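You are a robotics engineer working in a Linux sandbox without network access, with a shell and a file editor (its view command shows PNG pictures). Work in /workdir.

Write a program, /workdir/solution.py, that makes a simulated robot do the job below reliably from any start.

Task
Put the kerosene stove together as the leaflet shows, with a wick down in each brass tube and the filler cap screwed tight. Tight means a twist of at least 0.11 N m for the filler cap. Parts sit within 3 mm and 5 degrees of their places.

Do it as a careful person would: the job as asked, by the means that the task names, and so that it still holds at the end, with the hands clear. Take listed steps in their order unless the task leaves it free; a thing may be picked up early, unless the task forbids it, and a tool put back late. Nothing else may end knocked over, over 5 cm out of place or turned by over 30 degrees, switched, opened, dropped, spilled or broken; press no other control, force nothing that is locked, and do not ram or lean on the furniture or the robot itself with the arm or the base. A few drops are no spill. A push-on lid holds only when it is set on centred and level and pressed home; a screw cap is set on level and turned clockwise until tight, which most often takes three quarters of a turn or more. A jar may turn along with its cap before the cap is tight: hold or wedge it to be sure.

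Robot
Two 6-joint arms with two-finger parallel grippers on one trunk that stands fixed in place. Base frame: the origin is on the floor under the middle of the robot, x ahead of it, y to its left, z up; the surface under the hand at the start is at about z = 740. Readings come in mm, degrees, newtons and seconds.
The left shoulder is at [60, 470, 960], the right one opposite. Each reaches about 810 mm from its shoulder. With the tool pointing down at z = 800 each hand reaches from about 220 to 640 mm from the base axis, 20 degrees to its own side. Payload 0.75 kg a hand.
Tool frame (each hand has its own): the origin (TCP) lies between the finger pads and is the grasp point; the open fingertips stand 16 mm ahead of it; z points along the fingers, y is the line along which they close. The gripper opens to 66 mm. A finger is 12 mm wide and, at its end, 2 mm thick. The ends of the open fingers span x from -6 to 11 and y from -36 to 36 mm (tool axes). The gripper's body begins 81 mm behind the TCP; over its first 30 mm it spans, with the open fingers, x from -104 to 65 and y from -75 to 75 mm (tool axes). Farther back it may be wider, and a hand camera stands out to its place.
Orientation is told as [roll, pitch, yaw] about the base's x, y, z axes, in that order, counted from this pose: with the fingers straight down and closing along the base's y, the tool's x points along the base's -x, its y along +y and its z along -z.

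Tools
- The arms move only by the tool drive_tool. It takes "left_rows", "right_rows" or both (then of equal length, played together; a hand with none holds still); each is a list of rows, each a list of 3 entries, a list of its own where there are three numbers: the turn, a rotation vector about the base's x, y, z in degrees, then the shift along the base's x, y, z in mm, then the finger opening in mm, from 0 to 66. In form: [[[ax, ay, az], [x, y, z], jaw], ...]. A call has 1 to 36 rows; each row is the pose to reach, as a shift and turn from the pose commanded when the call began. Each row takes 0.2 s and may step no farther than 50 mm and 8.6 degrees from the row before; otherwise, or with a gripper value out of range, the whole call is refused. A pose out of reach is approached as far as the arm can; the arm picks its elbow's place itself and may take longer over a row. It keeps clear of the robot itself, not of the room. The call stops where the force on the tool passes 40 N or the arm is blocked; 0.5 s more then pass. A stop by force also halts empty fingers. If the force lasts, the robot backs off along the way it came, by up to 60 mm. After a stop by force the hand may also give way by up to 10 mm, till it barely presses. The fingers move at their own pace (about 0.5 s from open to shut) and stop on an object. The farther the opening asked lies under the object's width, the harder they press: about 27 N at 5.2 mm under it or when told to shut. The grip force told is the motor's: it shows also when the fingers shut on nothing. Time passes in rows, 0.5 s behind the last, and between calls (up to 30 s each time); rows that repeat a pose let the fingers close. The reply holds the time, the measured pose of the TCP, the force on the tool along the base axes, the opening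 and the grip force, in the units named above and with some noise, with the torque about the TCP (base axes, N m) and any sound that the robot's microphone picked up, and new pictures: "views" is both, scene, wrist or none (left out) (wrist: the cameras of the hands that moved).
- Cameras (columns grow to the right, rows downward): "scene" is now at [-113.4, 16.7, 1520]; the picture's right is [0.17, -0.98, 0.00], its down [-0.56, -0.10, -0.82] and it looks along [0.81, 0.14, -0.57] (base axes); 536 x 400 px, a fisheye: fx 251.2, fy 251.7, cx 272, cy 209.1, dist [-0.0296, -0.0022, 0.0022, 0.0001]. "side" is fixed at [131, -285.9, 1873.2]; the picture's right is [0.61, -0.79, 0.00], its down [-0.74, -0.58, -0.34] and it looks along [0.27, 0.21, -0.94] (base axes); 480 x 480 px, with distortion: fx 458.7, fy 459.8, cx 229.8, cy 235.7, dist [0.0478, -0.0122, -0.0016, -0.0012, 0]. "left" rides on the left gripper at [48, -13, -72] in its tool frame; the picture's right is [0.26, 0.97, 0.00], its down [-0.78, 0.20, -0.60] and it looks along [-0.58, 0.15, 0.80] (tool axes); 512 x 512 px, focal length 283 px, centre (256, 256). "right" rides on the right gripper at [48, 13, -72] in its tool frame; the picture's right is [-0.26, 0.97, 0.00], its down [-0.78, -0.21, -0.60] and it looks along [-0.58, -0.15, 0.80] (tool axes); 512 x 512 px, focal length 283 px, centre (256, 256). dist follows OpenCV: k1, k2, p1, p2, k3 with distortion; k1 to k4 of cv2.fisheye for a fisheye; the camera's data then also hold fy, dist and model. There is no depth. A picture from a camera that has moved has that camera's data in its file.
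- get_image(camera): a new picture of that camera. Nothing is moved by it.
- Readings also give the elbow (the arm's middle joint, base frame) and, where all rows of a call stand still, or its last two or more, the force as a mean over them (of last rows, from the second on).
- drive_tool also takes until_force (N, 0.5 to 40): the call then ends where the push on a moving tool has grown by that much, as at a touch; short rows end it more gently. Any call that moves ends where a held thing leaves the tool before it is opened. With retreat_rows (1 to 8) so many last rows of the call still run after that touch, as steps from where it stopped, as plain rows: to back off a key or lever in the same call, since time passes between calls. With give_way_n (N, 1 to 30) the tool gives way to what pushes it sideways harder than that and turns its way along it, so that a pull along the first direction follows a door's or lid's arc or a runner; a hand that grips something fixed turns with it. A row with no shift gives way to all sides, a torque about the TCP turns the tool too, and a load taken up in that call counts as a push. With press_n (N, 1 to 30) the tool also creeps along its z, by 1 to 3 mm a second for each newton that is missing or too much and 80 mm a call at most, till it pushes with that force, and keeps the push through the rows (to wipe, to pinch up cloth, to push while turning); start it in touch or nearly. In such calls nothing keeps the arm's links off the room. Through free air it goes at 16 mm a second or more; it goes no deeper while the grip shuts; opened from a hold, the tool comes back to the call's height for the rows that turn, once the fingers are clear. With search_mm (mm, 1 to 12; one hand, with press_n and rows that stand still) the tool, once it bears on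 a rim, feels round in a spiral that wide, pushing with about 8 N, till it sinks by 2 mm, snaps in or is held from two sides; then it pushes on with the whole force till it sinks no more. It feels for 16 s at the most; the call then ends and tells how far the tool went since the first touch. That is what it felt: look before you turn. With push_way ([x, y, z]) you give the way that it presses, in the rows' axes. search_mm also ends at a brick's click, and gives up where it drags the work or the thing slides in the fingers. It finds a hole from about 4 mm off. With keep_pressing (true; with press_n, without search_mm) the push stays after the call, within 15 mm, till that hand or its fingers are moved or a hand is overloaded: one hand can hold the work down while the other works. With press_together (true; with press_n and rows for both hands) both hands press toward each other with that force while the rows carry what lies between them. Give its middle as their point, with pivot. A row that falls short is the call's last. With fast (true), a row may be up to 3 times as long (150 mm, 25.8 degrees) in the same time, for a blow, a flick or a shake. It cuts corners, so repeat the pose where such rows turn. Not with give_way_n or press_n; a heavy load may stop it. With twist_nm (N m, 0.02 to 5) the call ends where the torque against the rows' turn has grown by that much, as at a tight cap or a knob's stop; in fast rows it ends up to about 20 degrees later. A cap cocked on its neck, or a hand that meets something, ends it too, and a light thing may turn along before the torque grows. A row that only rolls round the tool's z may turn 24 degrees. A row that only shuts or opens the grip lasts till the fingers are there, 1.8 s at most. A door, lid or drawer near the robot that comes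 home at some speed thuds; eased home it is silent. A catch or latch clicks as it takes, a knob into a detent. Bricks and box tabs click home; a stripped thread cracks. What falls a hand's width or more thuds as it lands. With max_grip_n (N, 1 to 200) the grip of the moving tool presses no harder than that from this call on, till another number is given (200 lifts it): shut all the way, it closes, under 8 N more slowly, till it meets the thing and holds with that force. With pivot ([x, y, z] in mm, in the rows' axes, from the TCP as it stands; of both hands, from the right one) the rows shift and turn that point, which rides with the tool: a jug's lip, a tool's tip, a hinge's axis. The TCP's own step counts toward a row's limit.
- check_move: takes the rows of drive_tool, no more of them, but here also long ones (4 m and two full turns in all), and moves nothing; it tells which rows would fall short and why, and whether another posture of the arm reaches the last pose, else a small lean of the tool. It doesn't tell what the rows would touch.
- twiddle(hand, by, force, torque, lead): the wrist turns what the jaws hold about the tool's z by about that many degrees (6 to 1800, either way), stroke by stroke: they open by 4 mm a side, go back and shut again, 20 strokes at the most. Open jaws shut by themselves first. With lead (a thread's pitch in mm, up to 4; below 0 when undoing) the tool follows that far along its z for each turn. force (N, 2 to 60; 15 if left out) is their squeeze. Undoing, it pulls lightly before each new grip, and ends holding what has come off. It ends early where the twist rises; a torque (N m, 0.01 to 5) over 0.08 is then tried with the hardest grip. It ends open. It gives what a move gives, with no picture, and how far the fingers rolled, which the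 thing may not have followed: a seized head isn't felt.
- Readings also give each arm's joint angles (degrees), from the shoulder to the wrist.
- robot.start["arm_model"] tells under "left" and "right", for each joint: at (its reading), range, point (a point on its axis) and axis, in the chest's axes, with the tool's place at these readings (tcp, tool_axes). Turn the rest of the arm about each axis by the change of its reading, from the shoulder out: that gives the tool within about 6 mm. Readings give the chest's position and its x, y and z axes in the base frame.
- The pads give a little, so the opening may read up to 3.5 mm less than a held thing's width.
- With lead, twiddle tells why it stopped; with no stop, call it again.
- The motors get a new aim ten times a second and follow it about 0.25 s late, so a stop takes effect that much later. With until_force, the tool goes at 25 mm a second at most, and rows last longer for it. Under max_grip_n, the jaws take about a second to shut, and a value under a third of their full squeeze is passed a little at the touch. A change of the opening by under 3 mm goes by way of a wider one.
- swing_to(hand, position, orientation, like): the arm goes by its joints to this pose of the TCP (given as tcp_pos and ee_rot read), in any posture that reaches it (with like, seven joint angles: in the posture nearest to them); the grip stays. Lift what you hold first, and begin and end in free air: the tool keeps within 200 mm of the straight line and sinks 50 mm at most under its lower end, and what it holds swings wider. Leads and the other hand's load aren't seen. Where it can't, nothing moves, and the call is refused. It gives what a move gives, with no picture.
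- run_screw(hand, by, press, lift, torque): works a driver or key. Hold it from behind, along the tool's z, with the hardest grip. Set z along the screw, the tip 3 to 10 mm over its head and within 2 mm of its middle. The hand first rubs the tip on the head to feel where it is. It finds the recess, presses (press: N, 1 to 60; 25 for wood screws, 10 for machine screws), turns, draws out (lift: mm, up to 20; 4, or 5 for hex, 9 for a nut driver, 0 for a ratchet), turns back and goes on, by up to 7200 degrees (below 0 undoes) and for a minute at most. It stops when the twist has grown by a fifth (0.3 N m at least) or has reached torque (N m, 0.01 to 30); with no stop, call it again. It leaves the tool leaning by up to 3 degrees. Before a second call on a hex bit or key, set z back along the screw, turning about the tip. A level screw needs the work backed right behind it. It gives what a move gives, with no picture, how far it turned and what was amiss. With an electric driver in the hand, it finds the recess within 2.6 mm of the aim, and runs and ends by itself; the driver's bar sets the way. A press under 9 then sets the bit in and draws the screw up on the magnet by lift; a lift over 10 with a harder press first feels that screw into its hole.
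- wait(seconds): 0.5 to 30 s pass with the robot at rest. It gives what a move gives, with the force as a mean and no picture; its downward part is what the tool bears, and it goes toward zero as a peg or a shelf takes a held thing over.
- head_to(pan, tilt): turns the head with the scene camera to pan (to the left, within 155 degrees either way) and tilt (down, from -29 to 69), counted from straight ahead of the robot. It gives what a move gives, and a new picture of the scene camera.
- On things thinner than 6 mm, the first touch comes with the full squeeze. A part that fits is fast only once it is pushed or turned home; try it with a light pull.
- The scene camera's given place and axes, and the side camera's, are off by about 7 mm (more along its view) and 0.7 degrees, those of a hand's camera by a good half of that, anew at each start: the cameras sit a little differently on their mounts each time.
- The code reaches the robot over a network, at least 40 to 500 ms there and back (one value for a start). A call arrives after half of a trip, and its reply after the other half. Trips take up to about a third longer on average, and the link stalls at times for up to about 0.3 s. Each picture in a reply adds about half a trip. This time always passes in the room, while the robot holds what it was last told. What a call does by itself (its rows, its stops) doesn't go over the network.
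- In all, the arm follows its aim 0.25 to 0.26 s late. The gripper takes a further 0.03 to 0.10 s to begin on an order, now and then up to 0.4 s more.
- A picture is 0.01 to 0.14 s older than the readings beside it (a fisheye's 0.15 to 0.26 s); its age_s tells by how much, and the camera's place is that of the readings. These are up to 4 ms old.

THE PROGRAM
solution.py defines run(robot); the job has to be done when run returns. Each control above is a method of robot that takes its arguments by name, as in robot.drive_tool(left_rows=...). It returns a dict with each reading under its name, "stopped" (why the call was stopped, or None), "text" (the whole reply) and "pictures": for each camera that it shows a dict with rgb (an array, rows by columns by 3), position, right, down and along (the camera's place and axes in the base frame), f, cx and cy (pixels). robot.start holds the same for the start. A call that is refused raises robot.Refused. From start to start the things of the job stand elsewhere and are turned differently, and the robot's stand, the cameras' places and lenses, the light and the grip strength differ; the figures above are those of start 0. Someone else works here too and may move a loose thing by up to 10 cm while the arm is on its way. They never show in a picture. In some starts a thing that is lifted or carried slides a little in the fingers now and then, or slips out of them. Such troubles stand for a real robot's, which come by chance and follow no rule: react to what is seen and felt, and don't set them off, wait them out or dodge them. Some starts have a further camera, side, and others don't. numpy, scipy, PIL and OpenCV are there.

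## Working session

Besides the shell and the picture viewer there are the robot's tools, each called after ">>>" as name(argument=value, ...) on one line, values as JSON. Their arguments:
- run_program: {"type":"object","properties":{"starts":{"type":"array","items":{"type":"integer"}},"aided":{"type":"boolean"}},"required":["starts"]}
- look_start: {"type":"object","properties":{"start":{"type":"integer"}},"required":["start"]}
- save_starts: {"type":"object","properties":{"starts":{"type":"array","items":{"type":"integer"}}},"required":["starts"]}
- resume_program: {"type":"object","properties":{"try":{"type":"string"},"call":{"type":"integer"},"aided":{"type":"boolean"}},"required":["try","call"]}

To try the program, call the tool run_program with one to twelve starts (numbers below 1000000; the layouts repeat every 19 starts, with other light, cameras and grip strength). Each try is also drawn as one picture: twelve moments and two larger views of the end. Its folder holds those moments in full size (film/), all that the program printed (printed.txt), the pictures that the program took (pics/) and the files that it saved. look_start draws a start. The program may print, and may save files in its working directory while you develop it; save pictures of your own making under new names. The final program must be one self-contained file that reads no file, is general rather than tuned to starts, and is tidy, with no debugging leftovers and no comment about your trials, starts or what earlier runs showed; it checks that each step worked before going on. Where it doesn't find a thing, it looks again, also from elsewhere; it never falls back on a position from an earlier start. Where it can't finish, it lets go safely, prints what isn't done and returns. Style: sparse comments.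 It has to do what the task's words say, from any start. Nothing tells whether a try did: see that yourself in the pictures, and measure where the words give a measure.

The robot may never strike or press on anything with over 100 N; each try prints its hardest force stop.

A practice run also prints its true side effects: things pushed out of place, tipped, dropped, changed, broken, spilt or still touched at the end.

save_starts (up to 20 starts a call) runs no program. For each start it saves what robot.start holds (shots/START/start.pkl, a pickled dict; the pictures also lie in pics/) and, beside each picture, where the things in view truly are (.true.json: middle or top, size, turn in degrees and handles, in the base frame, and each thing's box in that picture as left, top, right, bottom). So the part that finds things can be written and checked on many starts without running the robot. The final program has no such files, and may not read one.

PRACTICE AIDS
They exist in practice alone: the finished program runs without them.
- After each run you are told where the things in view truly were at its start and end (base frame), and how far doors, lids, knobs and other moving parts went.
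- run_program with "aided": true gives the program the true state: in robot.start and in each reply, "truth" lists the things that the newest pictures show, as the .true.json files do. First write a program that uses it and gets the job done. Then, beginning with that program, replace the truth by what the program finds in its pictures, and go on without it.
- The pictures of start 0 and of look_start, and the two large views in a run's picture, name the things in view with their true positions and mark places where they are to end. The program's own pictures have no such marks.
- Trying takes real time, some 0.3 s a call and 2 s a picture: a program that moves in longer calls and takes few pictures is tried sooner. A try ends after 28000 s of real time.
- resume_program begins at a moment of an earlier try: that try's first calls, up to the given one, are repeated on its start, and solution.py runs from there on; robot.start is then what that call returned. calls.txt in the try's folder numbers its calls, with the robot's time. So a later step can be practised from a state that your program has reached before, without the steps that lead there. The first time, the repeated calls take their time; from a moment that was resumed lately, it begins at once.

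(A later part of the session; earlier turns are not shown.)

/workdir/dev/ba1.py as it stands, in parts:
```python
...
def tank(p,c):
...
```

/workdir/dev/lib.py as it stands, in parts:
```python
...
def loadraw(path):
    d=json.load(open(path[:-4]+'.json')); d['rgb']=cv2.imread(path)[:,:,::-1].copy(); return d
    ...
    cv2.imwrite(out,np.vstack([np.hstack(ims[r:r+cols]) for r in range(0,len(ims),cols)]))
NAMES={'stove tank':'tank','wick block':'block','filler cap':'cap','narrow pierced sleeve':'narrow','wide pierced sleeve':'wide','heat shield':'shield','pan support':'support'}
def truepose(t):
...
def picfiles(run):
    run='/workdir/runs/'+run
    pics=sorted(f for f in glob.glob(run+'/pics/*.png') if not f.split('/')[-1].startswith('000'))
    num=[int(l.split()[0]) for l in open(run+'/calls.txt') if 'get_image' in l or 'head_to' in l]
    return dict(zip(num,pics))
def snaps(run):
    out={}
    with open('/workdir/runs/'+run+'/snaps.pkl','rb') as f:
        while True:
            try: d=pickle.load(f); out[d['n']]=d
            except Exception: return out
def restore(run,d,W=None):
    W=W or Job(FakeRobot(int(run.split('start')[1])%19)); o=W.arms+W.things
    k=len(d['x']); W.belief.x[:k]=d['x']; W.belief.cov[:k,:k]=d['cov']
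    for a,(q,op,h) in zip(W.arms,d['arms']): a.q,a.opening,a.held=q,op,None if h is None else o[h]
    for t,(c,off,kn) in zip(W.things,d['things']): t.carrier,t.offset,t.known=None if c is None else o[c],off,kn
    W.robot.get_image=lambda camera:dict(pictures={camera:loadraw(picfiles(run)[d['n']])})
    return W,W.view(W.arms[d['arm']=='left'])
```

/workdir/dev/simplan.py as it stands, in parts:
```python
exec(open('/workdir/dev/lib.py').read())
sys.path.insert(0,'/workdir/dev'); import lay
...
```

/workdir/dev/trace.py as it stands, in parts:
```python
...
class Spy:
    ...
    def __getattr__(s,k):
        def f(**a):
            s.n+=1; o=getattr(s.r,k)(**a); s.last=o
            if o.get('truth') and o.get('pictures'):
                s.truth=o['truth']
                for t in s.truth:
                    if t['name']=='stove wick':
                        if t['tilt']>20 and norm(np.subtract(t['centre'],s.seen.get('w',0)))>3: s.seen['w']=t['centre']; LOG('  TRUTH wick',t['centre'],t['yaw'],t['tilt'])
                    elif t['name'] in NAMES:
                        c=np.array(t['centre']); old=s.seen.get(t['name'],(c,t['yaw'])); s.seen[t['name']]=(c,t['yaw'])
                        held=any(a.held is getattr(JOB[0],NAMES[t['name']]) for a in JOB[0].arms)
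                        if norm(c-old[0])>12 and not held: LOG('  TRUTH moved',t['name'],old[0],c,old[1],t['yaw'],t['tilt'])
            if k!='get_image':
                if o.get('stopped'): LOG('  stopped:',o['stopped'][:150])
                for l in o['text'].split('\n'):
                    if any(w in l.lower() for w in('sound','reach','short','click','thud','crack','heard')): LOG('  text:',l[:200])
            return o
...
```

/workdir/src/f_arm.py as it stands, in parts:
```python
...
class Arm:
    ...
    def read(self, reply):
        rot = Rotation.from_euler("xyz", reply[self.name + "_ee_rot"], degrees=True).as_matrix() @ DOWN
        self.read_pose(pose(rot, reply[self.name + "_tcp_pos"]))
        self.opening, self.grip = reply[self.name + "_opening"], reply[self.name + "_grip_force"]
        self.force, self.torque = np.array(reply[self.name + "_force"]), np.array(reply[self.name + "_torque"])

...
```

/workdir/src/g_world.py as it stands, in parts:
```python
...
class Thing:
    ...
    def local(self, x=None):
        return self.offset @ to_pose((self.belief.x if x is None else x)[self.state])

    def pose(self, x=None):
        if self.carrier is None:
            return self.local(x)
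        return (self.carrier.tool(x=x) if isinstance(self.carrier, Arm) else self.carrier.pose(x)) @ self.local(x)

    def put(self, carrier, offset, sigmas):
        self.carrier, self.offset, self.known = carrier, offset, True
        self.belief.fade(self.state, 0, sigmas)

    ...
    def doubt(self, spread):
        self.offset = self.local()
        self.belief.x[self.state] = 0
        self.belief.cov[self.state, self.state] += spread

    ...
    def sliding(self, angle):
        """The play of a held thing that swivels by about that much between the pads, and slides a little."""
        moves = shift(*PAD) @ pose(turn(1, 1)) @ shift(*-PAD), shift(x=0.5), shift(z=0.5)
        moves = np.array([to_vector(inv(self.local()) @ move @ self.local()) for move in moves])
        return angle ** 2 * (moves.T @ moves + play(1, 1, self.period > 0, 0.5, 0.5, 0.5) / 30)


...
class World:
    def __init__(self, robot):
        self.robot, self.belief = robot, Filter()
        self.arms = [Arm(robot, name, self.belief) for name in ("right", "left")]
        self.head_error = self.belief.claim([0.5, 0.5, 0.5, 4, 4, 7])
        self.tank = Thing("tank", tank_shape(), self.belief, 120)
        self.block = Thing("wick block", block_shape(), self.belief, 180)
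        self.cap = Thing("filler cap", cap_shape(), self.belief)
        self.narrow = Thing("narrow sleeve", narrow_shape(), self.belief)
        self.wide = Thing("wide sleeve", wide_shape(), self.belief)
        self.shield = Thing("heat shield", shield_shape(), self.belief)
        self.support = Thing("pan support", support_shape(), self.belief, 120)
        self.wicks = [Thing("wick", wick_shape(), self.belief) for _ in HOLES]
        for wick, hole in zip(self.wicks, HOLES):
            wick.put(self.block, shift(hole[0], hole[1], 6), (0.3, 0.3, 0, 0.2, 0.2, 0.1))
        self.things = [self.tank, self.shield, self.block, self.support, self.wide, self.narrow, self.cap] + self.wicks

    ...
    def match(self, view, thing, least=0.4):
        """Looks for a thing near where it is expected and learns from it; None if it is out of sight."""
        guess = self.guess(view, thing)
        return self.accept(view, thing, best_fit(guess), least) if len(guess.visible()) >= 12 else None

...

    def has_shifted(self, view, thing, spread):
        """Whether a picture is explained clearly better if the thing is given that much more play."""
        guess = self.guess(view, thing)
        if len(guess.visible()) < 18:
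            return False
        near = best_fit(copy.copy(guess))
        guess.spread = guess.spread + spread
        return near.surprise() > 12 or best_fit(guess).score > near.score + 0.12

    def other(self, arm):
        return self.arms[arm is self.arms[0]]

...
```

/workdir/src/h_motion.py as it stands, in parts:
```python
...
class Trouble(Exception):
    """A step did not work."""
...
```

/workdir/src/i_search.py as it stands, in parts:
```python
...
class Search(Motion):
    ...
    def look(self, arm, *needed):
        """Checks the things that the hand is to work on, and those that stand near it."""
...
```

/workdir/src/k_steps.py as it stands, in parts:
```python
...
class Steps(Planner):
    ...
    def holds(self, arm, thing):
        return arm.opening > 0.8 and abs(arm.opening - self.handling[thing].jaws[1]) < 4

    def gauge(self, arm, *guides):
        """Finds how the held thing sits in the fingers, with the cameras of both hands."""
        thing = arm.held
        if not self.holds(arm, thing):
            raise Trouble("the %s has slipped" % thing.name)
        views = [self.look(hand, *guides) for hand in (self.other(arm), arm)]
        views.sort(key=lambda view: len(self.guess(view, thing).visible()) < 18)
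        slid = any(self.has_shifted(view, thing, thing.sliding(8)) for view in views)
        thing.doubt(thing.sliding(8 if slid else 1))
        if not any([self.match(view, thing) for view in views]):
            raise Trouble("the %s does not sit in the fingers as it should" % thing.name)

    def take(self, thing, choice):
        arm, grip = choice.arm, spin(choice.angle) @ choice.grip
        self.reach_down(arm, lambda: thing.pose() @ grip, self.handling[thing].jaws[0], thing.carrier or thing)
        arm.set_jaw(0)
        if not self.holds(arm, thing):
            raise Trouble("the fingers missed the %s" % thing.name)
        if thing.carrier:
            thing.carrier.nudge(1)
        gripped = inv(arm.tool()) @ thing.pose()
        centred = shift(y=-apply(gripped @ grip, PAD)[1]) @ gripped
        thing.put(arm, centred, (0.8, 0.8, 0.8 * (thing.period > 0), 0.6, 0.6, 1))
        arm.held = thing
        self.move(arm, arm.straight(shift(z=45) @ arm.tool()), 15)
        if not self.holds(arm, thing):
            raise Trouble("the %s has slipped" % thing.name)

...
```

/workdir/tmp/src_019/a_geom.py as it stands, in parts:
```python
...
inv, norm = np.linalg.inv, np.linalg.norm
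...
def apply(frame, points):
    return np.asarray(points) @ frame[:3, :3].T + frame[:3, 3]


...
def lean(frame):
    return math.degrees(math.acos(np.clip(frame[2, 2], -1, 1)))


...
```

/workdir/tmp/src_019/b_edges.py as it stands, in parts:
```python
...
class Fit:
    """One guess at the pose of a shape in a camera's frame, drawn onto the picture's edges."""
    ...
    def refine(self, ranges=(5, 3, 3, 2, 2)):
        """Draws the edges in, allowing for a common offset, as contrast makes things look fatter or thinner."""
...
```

```bash
cd /workdir; python3 - <<'E'
def sub(f,a,b,n=1):
    s=open(f).read(); assert s.count(a)>=1,(f,a); open(f,'w').write(s.replace(a,b))
s=open('src/g_world.py').read(); i=s.index('    def has_shifted'); j=s.index('    def other(self'); open('src/g_world.py','w').write(s[:i]+s[j:])
s=open('src/k_steps.py').read(); i=s.index('    def gauge'); j=s.index('    def take(self')
open('src/k_steps.py','w').write(s[:i]+'''    def gauge(self, arm, *guides):
        """Finds how the held thing sits in the fingers; a slide has to explain both hands' pictures better."""
        thing, belief, outcomes = arm.held, self.belief, []
        if not self.holds(arm, thing):
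            raise Trouble("the %s has slipped" % thing.name)
        views = [self.look(hand, *guides) for hand in (self.other(arm), arm)]
        thing.doubt(thing.sliding(1))
        before = belief.x, belief.cov
        for slide, order in ((0, views), (8, views), (8, views[::-1])):
            belief.x, belief.cov = copy.deepcopy(before)
            thing.doubt(thing.sliding(slide))
            for view in order:
                self.match(view, thing, 0.3)
            fits = [self.guess(view, thing).refine((2, 2)) for view in views]
            outcomes.append((sum(map(Fit.merit, fits)) - slide / 2, fits, belief.x, belief.cov))
        _, fits, belief.x, belief.cov = max(outcomes, key=lambda outcome: outcome[0])
        self.debug = [round(o[0], 1) for o in outcomes], [(round(f.score, 2), f.count) for f in fits]
        if max(map(Fit.merit, fits)) < 2:
            raise Trouble("the %s does not sit in the fingers as it should" % thing.name)

'''+s[j:])
E
cat > tmp/g1.py <<'E'
exec(open('/workdir/dev/lib.py').read())
MODE=sys.argv[1]
if 'u' in MODE:
    _g=World.guess
    def guess(W,view,thing):
        f=_g(W,view,thing)
        if isinstance(thing.carrier,Arm): f.signed=False
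        return f
    World.guess=guess
for run in sys.argv[2:]:
    S=snaps(run); P=picfiles(run); W=None; chain_=None
    lines=open(f'/workdir/runs/{run}/log.txt').read().split('\n')
    for l in lines:
        if ' TAKE ' in l: chain_=None
        if '= gauge' not in l and 'TROUBLE in gauge' not in l: continue
        n=int(l[1:l.index(']')])
        if n-1 not in S or n not in S: continue
        W,_=restore(run,S[n-1],W); arm=W.arms[S[n]['arm']=='left']; th=arm.held
        if th is None or not W.tank.known: continue
        seq=[n-1,n]; W.robot.get_image=lambda camera:dict(pictures={camera:loadraw(P[seq.pop(0)])})
        if chain_: th.put(arm,chain_[0],[0]*6); W.belief.cov[th.state,th.state]=chain_[1]
        try: W.gauge(arm,W.tank) ; r=''
        except Trouble as e: r=str(e)
        chain_=th.local(),W.belief.cov[th.state,th.state].copy()
        T=S[n]['truth']; tk=[t for t in T if t['name']=='stove tank']; mid=apply(th.pose(),(0,0,th.shape.height/2+(1 if th in W.wicks else .7)))
        c=[t for t in T if t['name']==('stove wick' if th in W.wicks else 'filler cap')]
        if not tk or not c: continue
        t=min(c,key=lambda t:norm(t['centre']-mid)); e=(mid-W.tank.place)-(np.array(t['centre'])-(*tk[0]['centre'][:2],740))
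        print(run[1:3]+run[9:],n,th.name[-4:],'err %.1f'%norm(e),e.round(1),'lean %.1f/%d'%(lean(th.pose()),t['tilt']),*W.debug,r,flush=True)
E
(python3 tmp/g1.py u 022_start0 022_start6 021_start26 021_start12 022_start4 > tmp/g1u.txt &  python3 tmp/g1.py s 022_start0 022_start6 021_start26 021_start12 022_start4 > tmp/g1s.txt; wait); cat tmp/g1u.txt | sed 's/  */ /g' | head -70; echo; grep "^220 " tmp/g1s.txt | sed 's/  */ /g' | sed -n 9,22p
```

```text
220 61 cap err 0.4 [-0.1 0. 0.3] lean 0.0/0 [14.6, 3.0, 7.4] [(0.69, 16), (0.64, 32)] 
220 67 cap err 1.0 [ 0.3 -0.8 0.5] lean 0.5/0 [19.4, 13.5, 17.8] [(0.89, 16), (0.69, 32)] 
220 76 cap err 1.7 [1.2 0.6 1.1] lean 0.8/1 [17.4, 13.8, 18.6] [(0.86, 17), (0.77, 33)] 
220 87 cap err 0.4 [0.2 0. 0.3] lean 1.2/5 [22.0, 18.4, 18.6] [(0.87, 16), (0.77, 33)] 
220 100 cap err 1.3 [0.9 0.1 1. ] lean 11.4/12 [6.1, 15.5, 19.8] [(0.96, 16), (0.77, 33)] 
220 107 cap err 1.0 [-0.1 -0. 1. ] lean 0.5/1 [19.3, 15.2, 15.5] [(0.81, 16), (0.72, 32)] 
220 120 cap err 1.4 [ 0.8 -0. 1.1] lean 0.9/1 [20.2, 16.7, 16.8] [(0.86, 15), (0.73, 33)] 
220 130 cap err 1.4 [0.9 0.5 1. ] lean 0.8/1 [19.3, 15.9, 16.1] [(0.94, 11), (0.74, 33)] 
220 137 cap err 1.4 [ 0.5 -0.6 1.1] lean 0.9/0 [17.2, 13.8, 15.1] [(0.84, 12), (0.69, 33)] 
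220 158 wick err 0.8 [ 0.8 -0.1 0. ] lean 0.2/0 [21.5, 17.8, 17.8] [(0.84, 21), (0.84, 23)] 
220 162 wick err 1.4 [ 0.9 -0.9 0.4] lean 0.7/1 [19.5, 10.2, 15.0] [(0.76, 21), (0.82, 23)] 
220 177 wick err 1.2 [ 0.4 0.8 -0.7] lean 1.6/3 [-10.4, 14.3, 13.0] [(0.64, 20), (0.87, 24)] 
220 191 wick err 0.7 [-0.2 0.2 0.6] lean 4.0/5 [0.9, 17.3, 17.2] [(0.76, 21), (0.9, 23)] 
220 208 wick err 1.9 [-0.2 -0.2 1.9] lean 7.0/7 [-1.1, 10.9, 11.6] [(0.68, 15), (0.88, 20)] 
220 219 wick err 0.8 [ 0.1 -0.6 0.5] lean 3.2/4 [18.7, 15.6, 15.8] [(0.66, 20), (0.89, 23)] 
220 232 wick err 1.1 [ 0.7 -0.5 0.7] lean 0.4/0 [19.0, 14.3, 15.3] [(0.66, 20), (0.91, 23)] 
220 250 wick err 1.1 [ 0.2 -0.4 1. ] lean 2.0/1 [20.0, 16.7, 16.7] [(0.67, 20), (0.94, 23)] 
220 272 wick err 0.9 [ 0.3 -0.5 0.7] lean 1.4/2 [19.4, 15.9, 15.5] [(0.72, 20), (0.88, 23)] 
220 292 wick err 1.2 [-0.7 -0.2 0.9] lean 0.2/1 [21.4, 17.2, 17.1] [(0.76, 20), (0.92, 23)] 
220 310 wick err 0.8 [ 0.4 -0.1 0.7] lean 0.5/2 [21.6, 18.6, 18.5] [(0.71, 21), (0.96, 23)] 
220 333 wick err 0.8 [0.6 0.6 0. ] lean 26.9/31 [-0.6, 16.2, 13.1] [(0.77, 21), (0.86, 22)] 
220 339 wick err 1.7 [ 0.6 -0. 1.6] lean 37.0/39 [7.2, 13.0, 15.7] [(0.79, 19), (0.88, 21)] 
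220 352 wick err 0.9 [0.5 0.4 0.6] lean 33.1/36 [1.0, 14.9, 14.6] [(0.8, 19), (0.87, 20)] 
220 370 wick err 2.8 [-0.8 0. -2.7] lean 18.0/19 [2.2, 12.5, -0.9] [(0.67, 23), (0.78, 21)] 
220 382 wick err 3.6 [-1.1 0.4 -3.4] lean 20.3/23 [18.8, 17.5, -1.4] [(0.77, 23), (0.78, 21)] 
220 400 wick err 1.2 [ 0.8 -0.1 0.9] lean 13.9/15 [18.9, 19.1, 15.9] [(0.88, 21), (0.85, 24)] 
220 418 wick err 1.9 [1.1 0.5 1.4] lean 24.7/26 [-2.8, 12.1, -7.1] [(0.81, 17), (0.71, 23)] 
220 431 wick err 2.4 [1.2 0.6 1.9] lean 27.2/29 [14.5, 10.9, 10.3] [(0.8, 18), (0.64, 22)] 
220 449 wick err 0.6 [-0.4 0.3 -0.2] lean 22.1/24 [-3.1, 5.9, 3.2] [(0.65, 13), (0.66, 19)] 
226 60 cap err 2.5 [ 0.9 -2.2 -0.9] lean 0.5/0 [12.5, 16.4, 16.2] [(0.66, 28), (0.69, 35)] 
226 63 cap err 3.7 [ 0.7 -2.8 -2.4] lean 0.9/0 [14.0, 10.8, 10.8] [(0.63, 10), (0.68, 34)] 
226 72 cap err 3.2 [ 0.9 -2.5 -1.7] lean 1.6/0 [10.6, 7.6, 7.6] [(0.17, 10), (0.71, 34)] 
226 95 cap err 0.8 [0.8 0.2 0.2] lean 0.7/0 [19.9, 17.7, 16.6] [(0.72, 24), (0.66, 35)] 
226 98 cap err 1.9 [1.9 0.3 0.2] lean 0.3/0 [18.3, 18.1, 18.2] [(0.57, 22), (0.73, 36)] 
226 103 cap err 1.5 [ 1.1 -0.1 1. ] lean 0.5/1 [20.8, 7.7, 18.5] [(0.75, 19), (0.73, 35)] 
226 111 cap err 1.6 [ 1.2 -0.6 0.8] lean 0.2/1 [19.7, 11.7, 17.0] [(0.7, 21), (0.7, 36)] 
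226 118 cap err 1.7 [ 1.1 -0.7 1. ] lean 0.3/1 [21.6, 17.8, 18.7] [(0.73, 21), (0.74, 35)] 
226 125 cap err 1.2 [ 0. -0.6 1. ] lean 0.2/1 [21.7, 17.5, 19.3] [(0.75, 21), (0.73, 35)] 
226 132 cap err 1.3 [ 0.9 -0.5 0.8] lean 0.4/1 [22.6, 19.6, 18.7] [(0.75, 21), (0.74, 36)] 
226 143 cap err 1.3 [1.3 0. 0.2] lean 1.3/7 [22.7, -0.1, 21.7] [(0.7, 21), (0.77, 37)] 
226 151 cap err 2.1 [ 2. -0.4 0. ] lean 6.6/0 [22.9, 19.6, 17.1] [(0.77, 22), (0.73, 36)] 
2126 60 cap err 2.3 [ 0.6 2.1 -0.8] lean 0.5/0 [17.9, 14.3, 11.9] [(0.81, 16), (0.69, 31)] 
2126 64 cap err 2.2 [0.1 2.2 0.5] lean 0.6/1 [18.9, 16.9, 15.3] [(0.79, 11), (0.79, 32)] 
2126 73 cap err 2.5 [ 1.2 2.2 -0.4] lean 5.6/1 [11.7, 13.5, 17.5] [(0.79, 18), (0.74, 35)] 
2126 80 cap err 1.8 [ 0.7 1.7 -0.1] lean 2.7/0 [16.0, 6.6, 14.0] [(0.68, 12), (0.7, 34)] 
2126 89 cap err 2.1 [0.6 2. 0.1] lean 1.9/1 [26.0, 29.5, 28.8] [(0.94, 30), (0.79, 36)] 
2126 98 cap err 1.8 [-0.2 1.5 1. ] lean 1.9/1 [28.4, 24.3, 25.2] [(0.94, 23), (0.76, 36)] 
2126 107 cap err 2.0 [0.5 1.8 0.6] lean 2.4/1 [28.2, 24.0, 24.4] [(0.93, 24), (0.75, 36)] 
2126 116 cap err 1.7 [0.1 1.6 0.6] lean 2.3/1 [30.3, 26.7, 27.2] [(0.91, 28), (0.76, 36)] 
2126 125 cap err 1.5 [-0.4 1.4 0.3] lean 2.5/1 [27.3, 23.9, 25.1] [(0.93, 24), (0.72, 36)] 
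2126 134 cap err 1.5 [0.4 1.2 0.8] lean 2.5/1 [27.7, 23.8, 24.6] [(0.94, 23), (0.73, 37)] 
2112 59 cap err 1.1 [ 0. -1. 0.4] lean 0.2/1 [12.6, 7.7, 8.9] [(0.5, 18), (0.65, 33)] 
2112 63 cap err 1.5 [-0.3 -1.4 0.5] lean 0.2/0 [18.9, 15.5, 17.0] [(0.73, 15), (0.75, 33)] 
2112 71 cap err 1.8 [ 0.6 -1.7 0.4] lean 2.4/2 [18.6, 17.3, 19.1] [(0.88, 15), (0.81, 33)] 
2112 80 cap err 1.7 [-0.1 -1.5 0.8] lean 2.0/2 [13.2, 9.2, 11.2] [(0.48, 16), (0.69, 33)] 
2112 85 cap err 2.3 [ 0.6 -1.7 1.4] lean 0.4/4 [19.5, 16.2, 18.3] [(0.75, 15), (0.76, 33)] 
2112 93 cap err 1.6 [ 0.1 -1.2 1. ] lean 1.6/1 [23.5, 19.4, 19.9] [(0.88, 16), (0.79, 34)] 
2112 102 cap err 1.2 [ 0.6 -1. 0.3] lean 3.0/1 [-0.5, 20.7, 20.6] [(0.66, 30), (0.76, 37)] 
2112 107 cap err 1.2 [ 0.3 -1.1 0.5] lean 1.0/2 [25.5, 22.5, 23.0] [(0.66, 28), (0.81, 37)] 
2112 116 cap err 1.6 [ 1.2 -1. 0.1] lean 1.3/3 [26.5, 23.5, 23.2] [(0.71, 28), (0.79, 37)] 
2112 125 cap err 1.3 [ 1.1 -0.3 0.5] lean 1.2/1 [23.8, 20.7, 20.3] [(0.7, 31), (0.7, 37)] 
2112 128 cap err 1.3 [ 1.1 -0.6 0.4] lean 1.7/1 [25.2, 21.4, 22.0] [(0.73, 28), (0.74, 37)] 
2112 134 cap err 1.4 [ 0.8 -0.8 0.9] lean 1.2/0 [23.8, 20.6, 21.0] [(0.74, 22), (0.76, 37)] 
2112 293 wick err 1.2 [ 0.9 -0.7 0.5] lean 1.5/2 [21.5, 16.7, 16.7] [(0.72, 22), (0.91, 24)] 
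2112 301 wick err 0.8 [ 0.7 -0.1 0.5] lean 1.1/1 [19.0, 14.8, 15.3] [(0.82, 21), (0.74, 24)] 
2112 309 wick err 1.9 [ 1.4 -1.2 0.4] lean 2.4/1 [13.1, 10.0, 9.2] [(0.76, 20), (0.64, 17)] 
2112 334 wick err 0.8 [-0.1 -0.2 0.7] lean 0.6/1 [25.4, 21.5, 21.4] [(0.97, 21), (0.91, 22)] 
2112 340 wick err 1.5 [ 0.2 -0.5 1.5] lean 0.3/1 [22.8, 18.3, 18.3] [(0.95, 20), (0.84, 22)] 
2112 349 wick err 1.7 [-0.7 -0.7 1.4] lean 0.3/3 [13.4, 10.6, 10.7] [(0.86, 13), (0.72, 18)] 
2112 376 wick err 0.8 [-0.1 -0.3 0.7] lean 1.3/1 [26.1, 21.7, 21.5] [(0.96, 23), (0.85, 24)] 

220 137 cap err 1.4 [ 0.5 -0.6 1.1] lean 0.9/0 [17.2, 13.8, 15.1] [(0.84, 12), (0.69, 33)] 
220 158 wick err 0.9 [ 0.8 -0.1 -0.2] lean 0.0/0 [5.9, 0.3, 2.9] [(0.1, 21), (0.83, 23)] 
220 162 wick err 1.3 [ 1. -0.9 0.1] lean 1.0/1 [9.1, 5.1, 5.1] [(0.26, 21), (0.83, 23)] 
220 177 wick err 0.9 [-0.3 0.5 0.8] lean 1.8/3 [-11.3, 7.9, 7.9] [(0.37, 20), (0.85, 23)] 
220 191 wick err 2.0 [-1.3 -0.3 1.5] lean 2.9/5 [0.8, 9.2, 9.4] [(0.39, 20), (0.9, 23)] 
220 208 wick err 1.5 [-0.8 -0.5 1.2] lean 3.2/7 [-1.3, 5.5, 7.5] [(0.4, 14), (0.89, 20)] 
220 219 wick err 1.6 [-0.8 -1.1 0.7] lean 1.3/4 [12.1, 8.8, 8.5] [(0.36, 19), (0.87, 23)] 
220 232 wick err 1.1 [-0.1 -0.9 0.7] lean 2.6/0 [10.3, 8.4, 5.8] [(0.23, 20), (0.9, 23)] 
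220 250 wick err 1.0 [-0.3 -0.6 0.8] lean 3.9/1 [11.3, 5.4, 7.6] [(0.24, 21), (0.92, 24)] 
220 272 wick err 1.6 [-0.7 -1.1 0.9] lean 0.2/2 [10.6, 4.4, 5.7] [(0.27, 19), (0.88, 23)] 
220 292 wick err 1.6 [-1.3 -0.4 0.9] lean 1.3/1 [11.3, 7.1, 7.1] [(0.27, 21), (0.91, 23)] 
220 310 wick err 0.5 [ 0.1 -0.2 0.4] lean 0.9/2 [12.2, 2.2, 8.8] [(0.23, 21), (0.96, 24)] 
220 333 wick err 1.3 [-0. 0.8 1. ] lean 22.4/31 [-6.2, 2.0, 2.0] [(0.23, 21), (0.7, 24)] 
220 339 wick err 1.3 [ 0.8 -0.1 1.1] lean 33.7/39 [1.7, 2.3, 5.9] [(0.33, 19), (0.82, 22)] 
```

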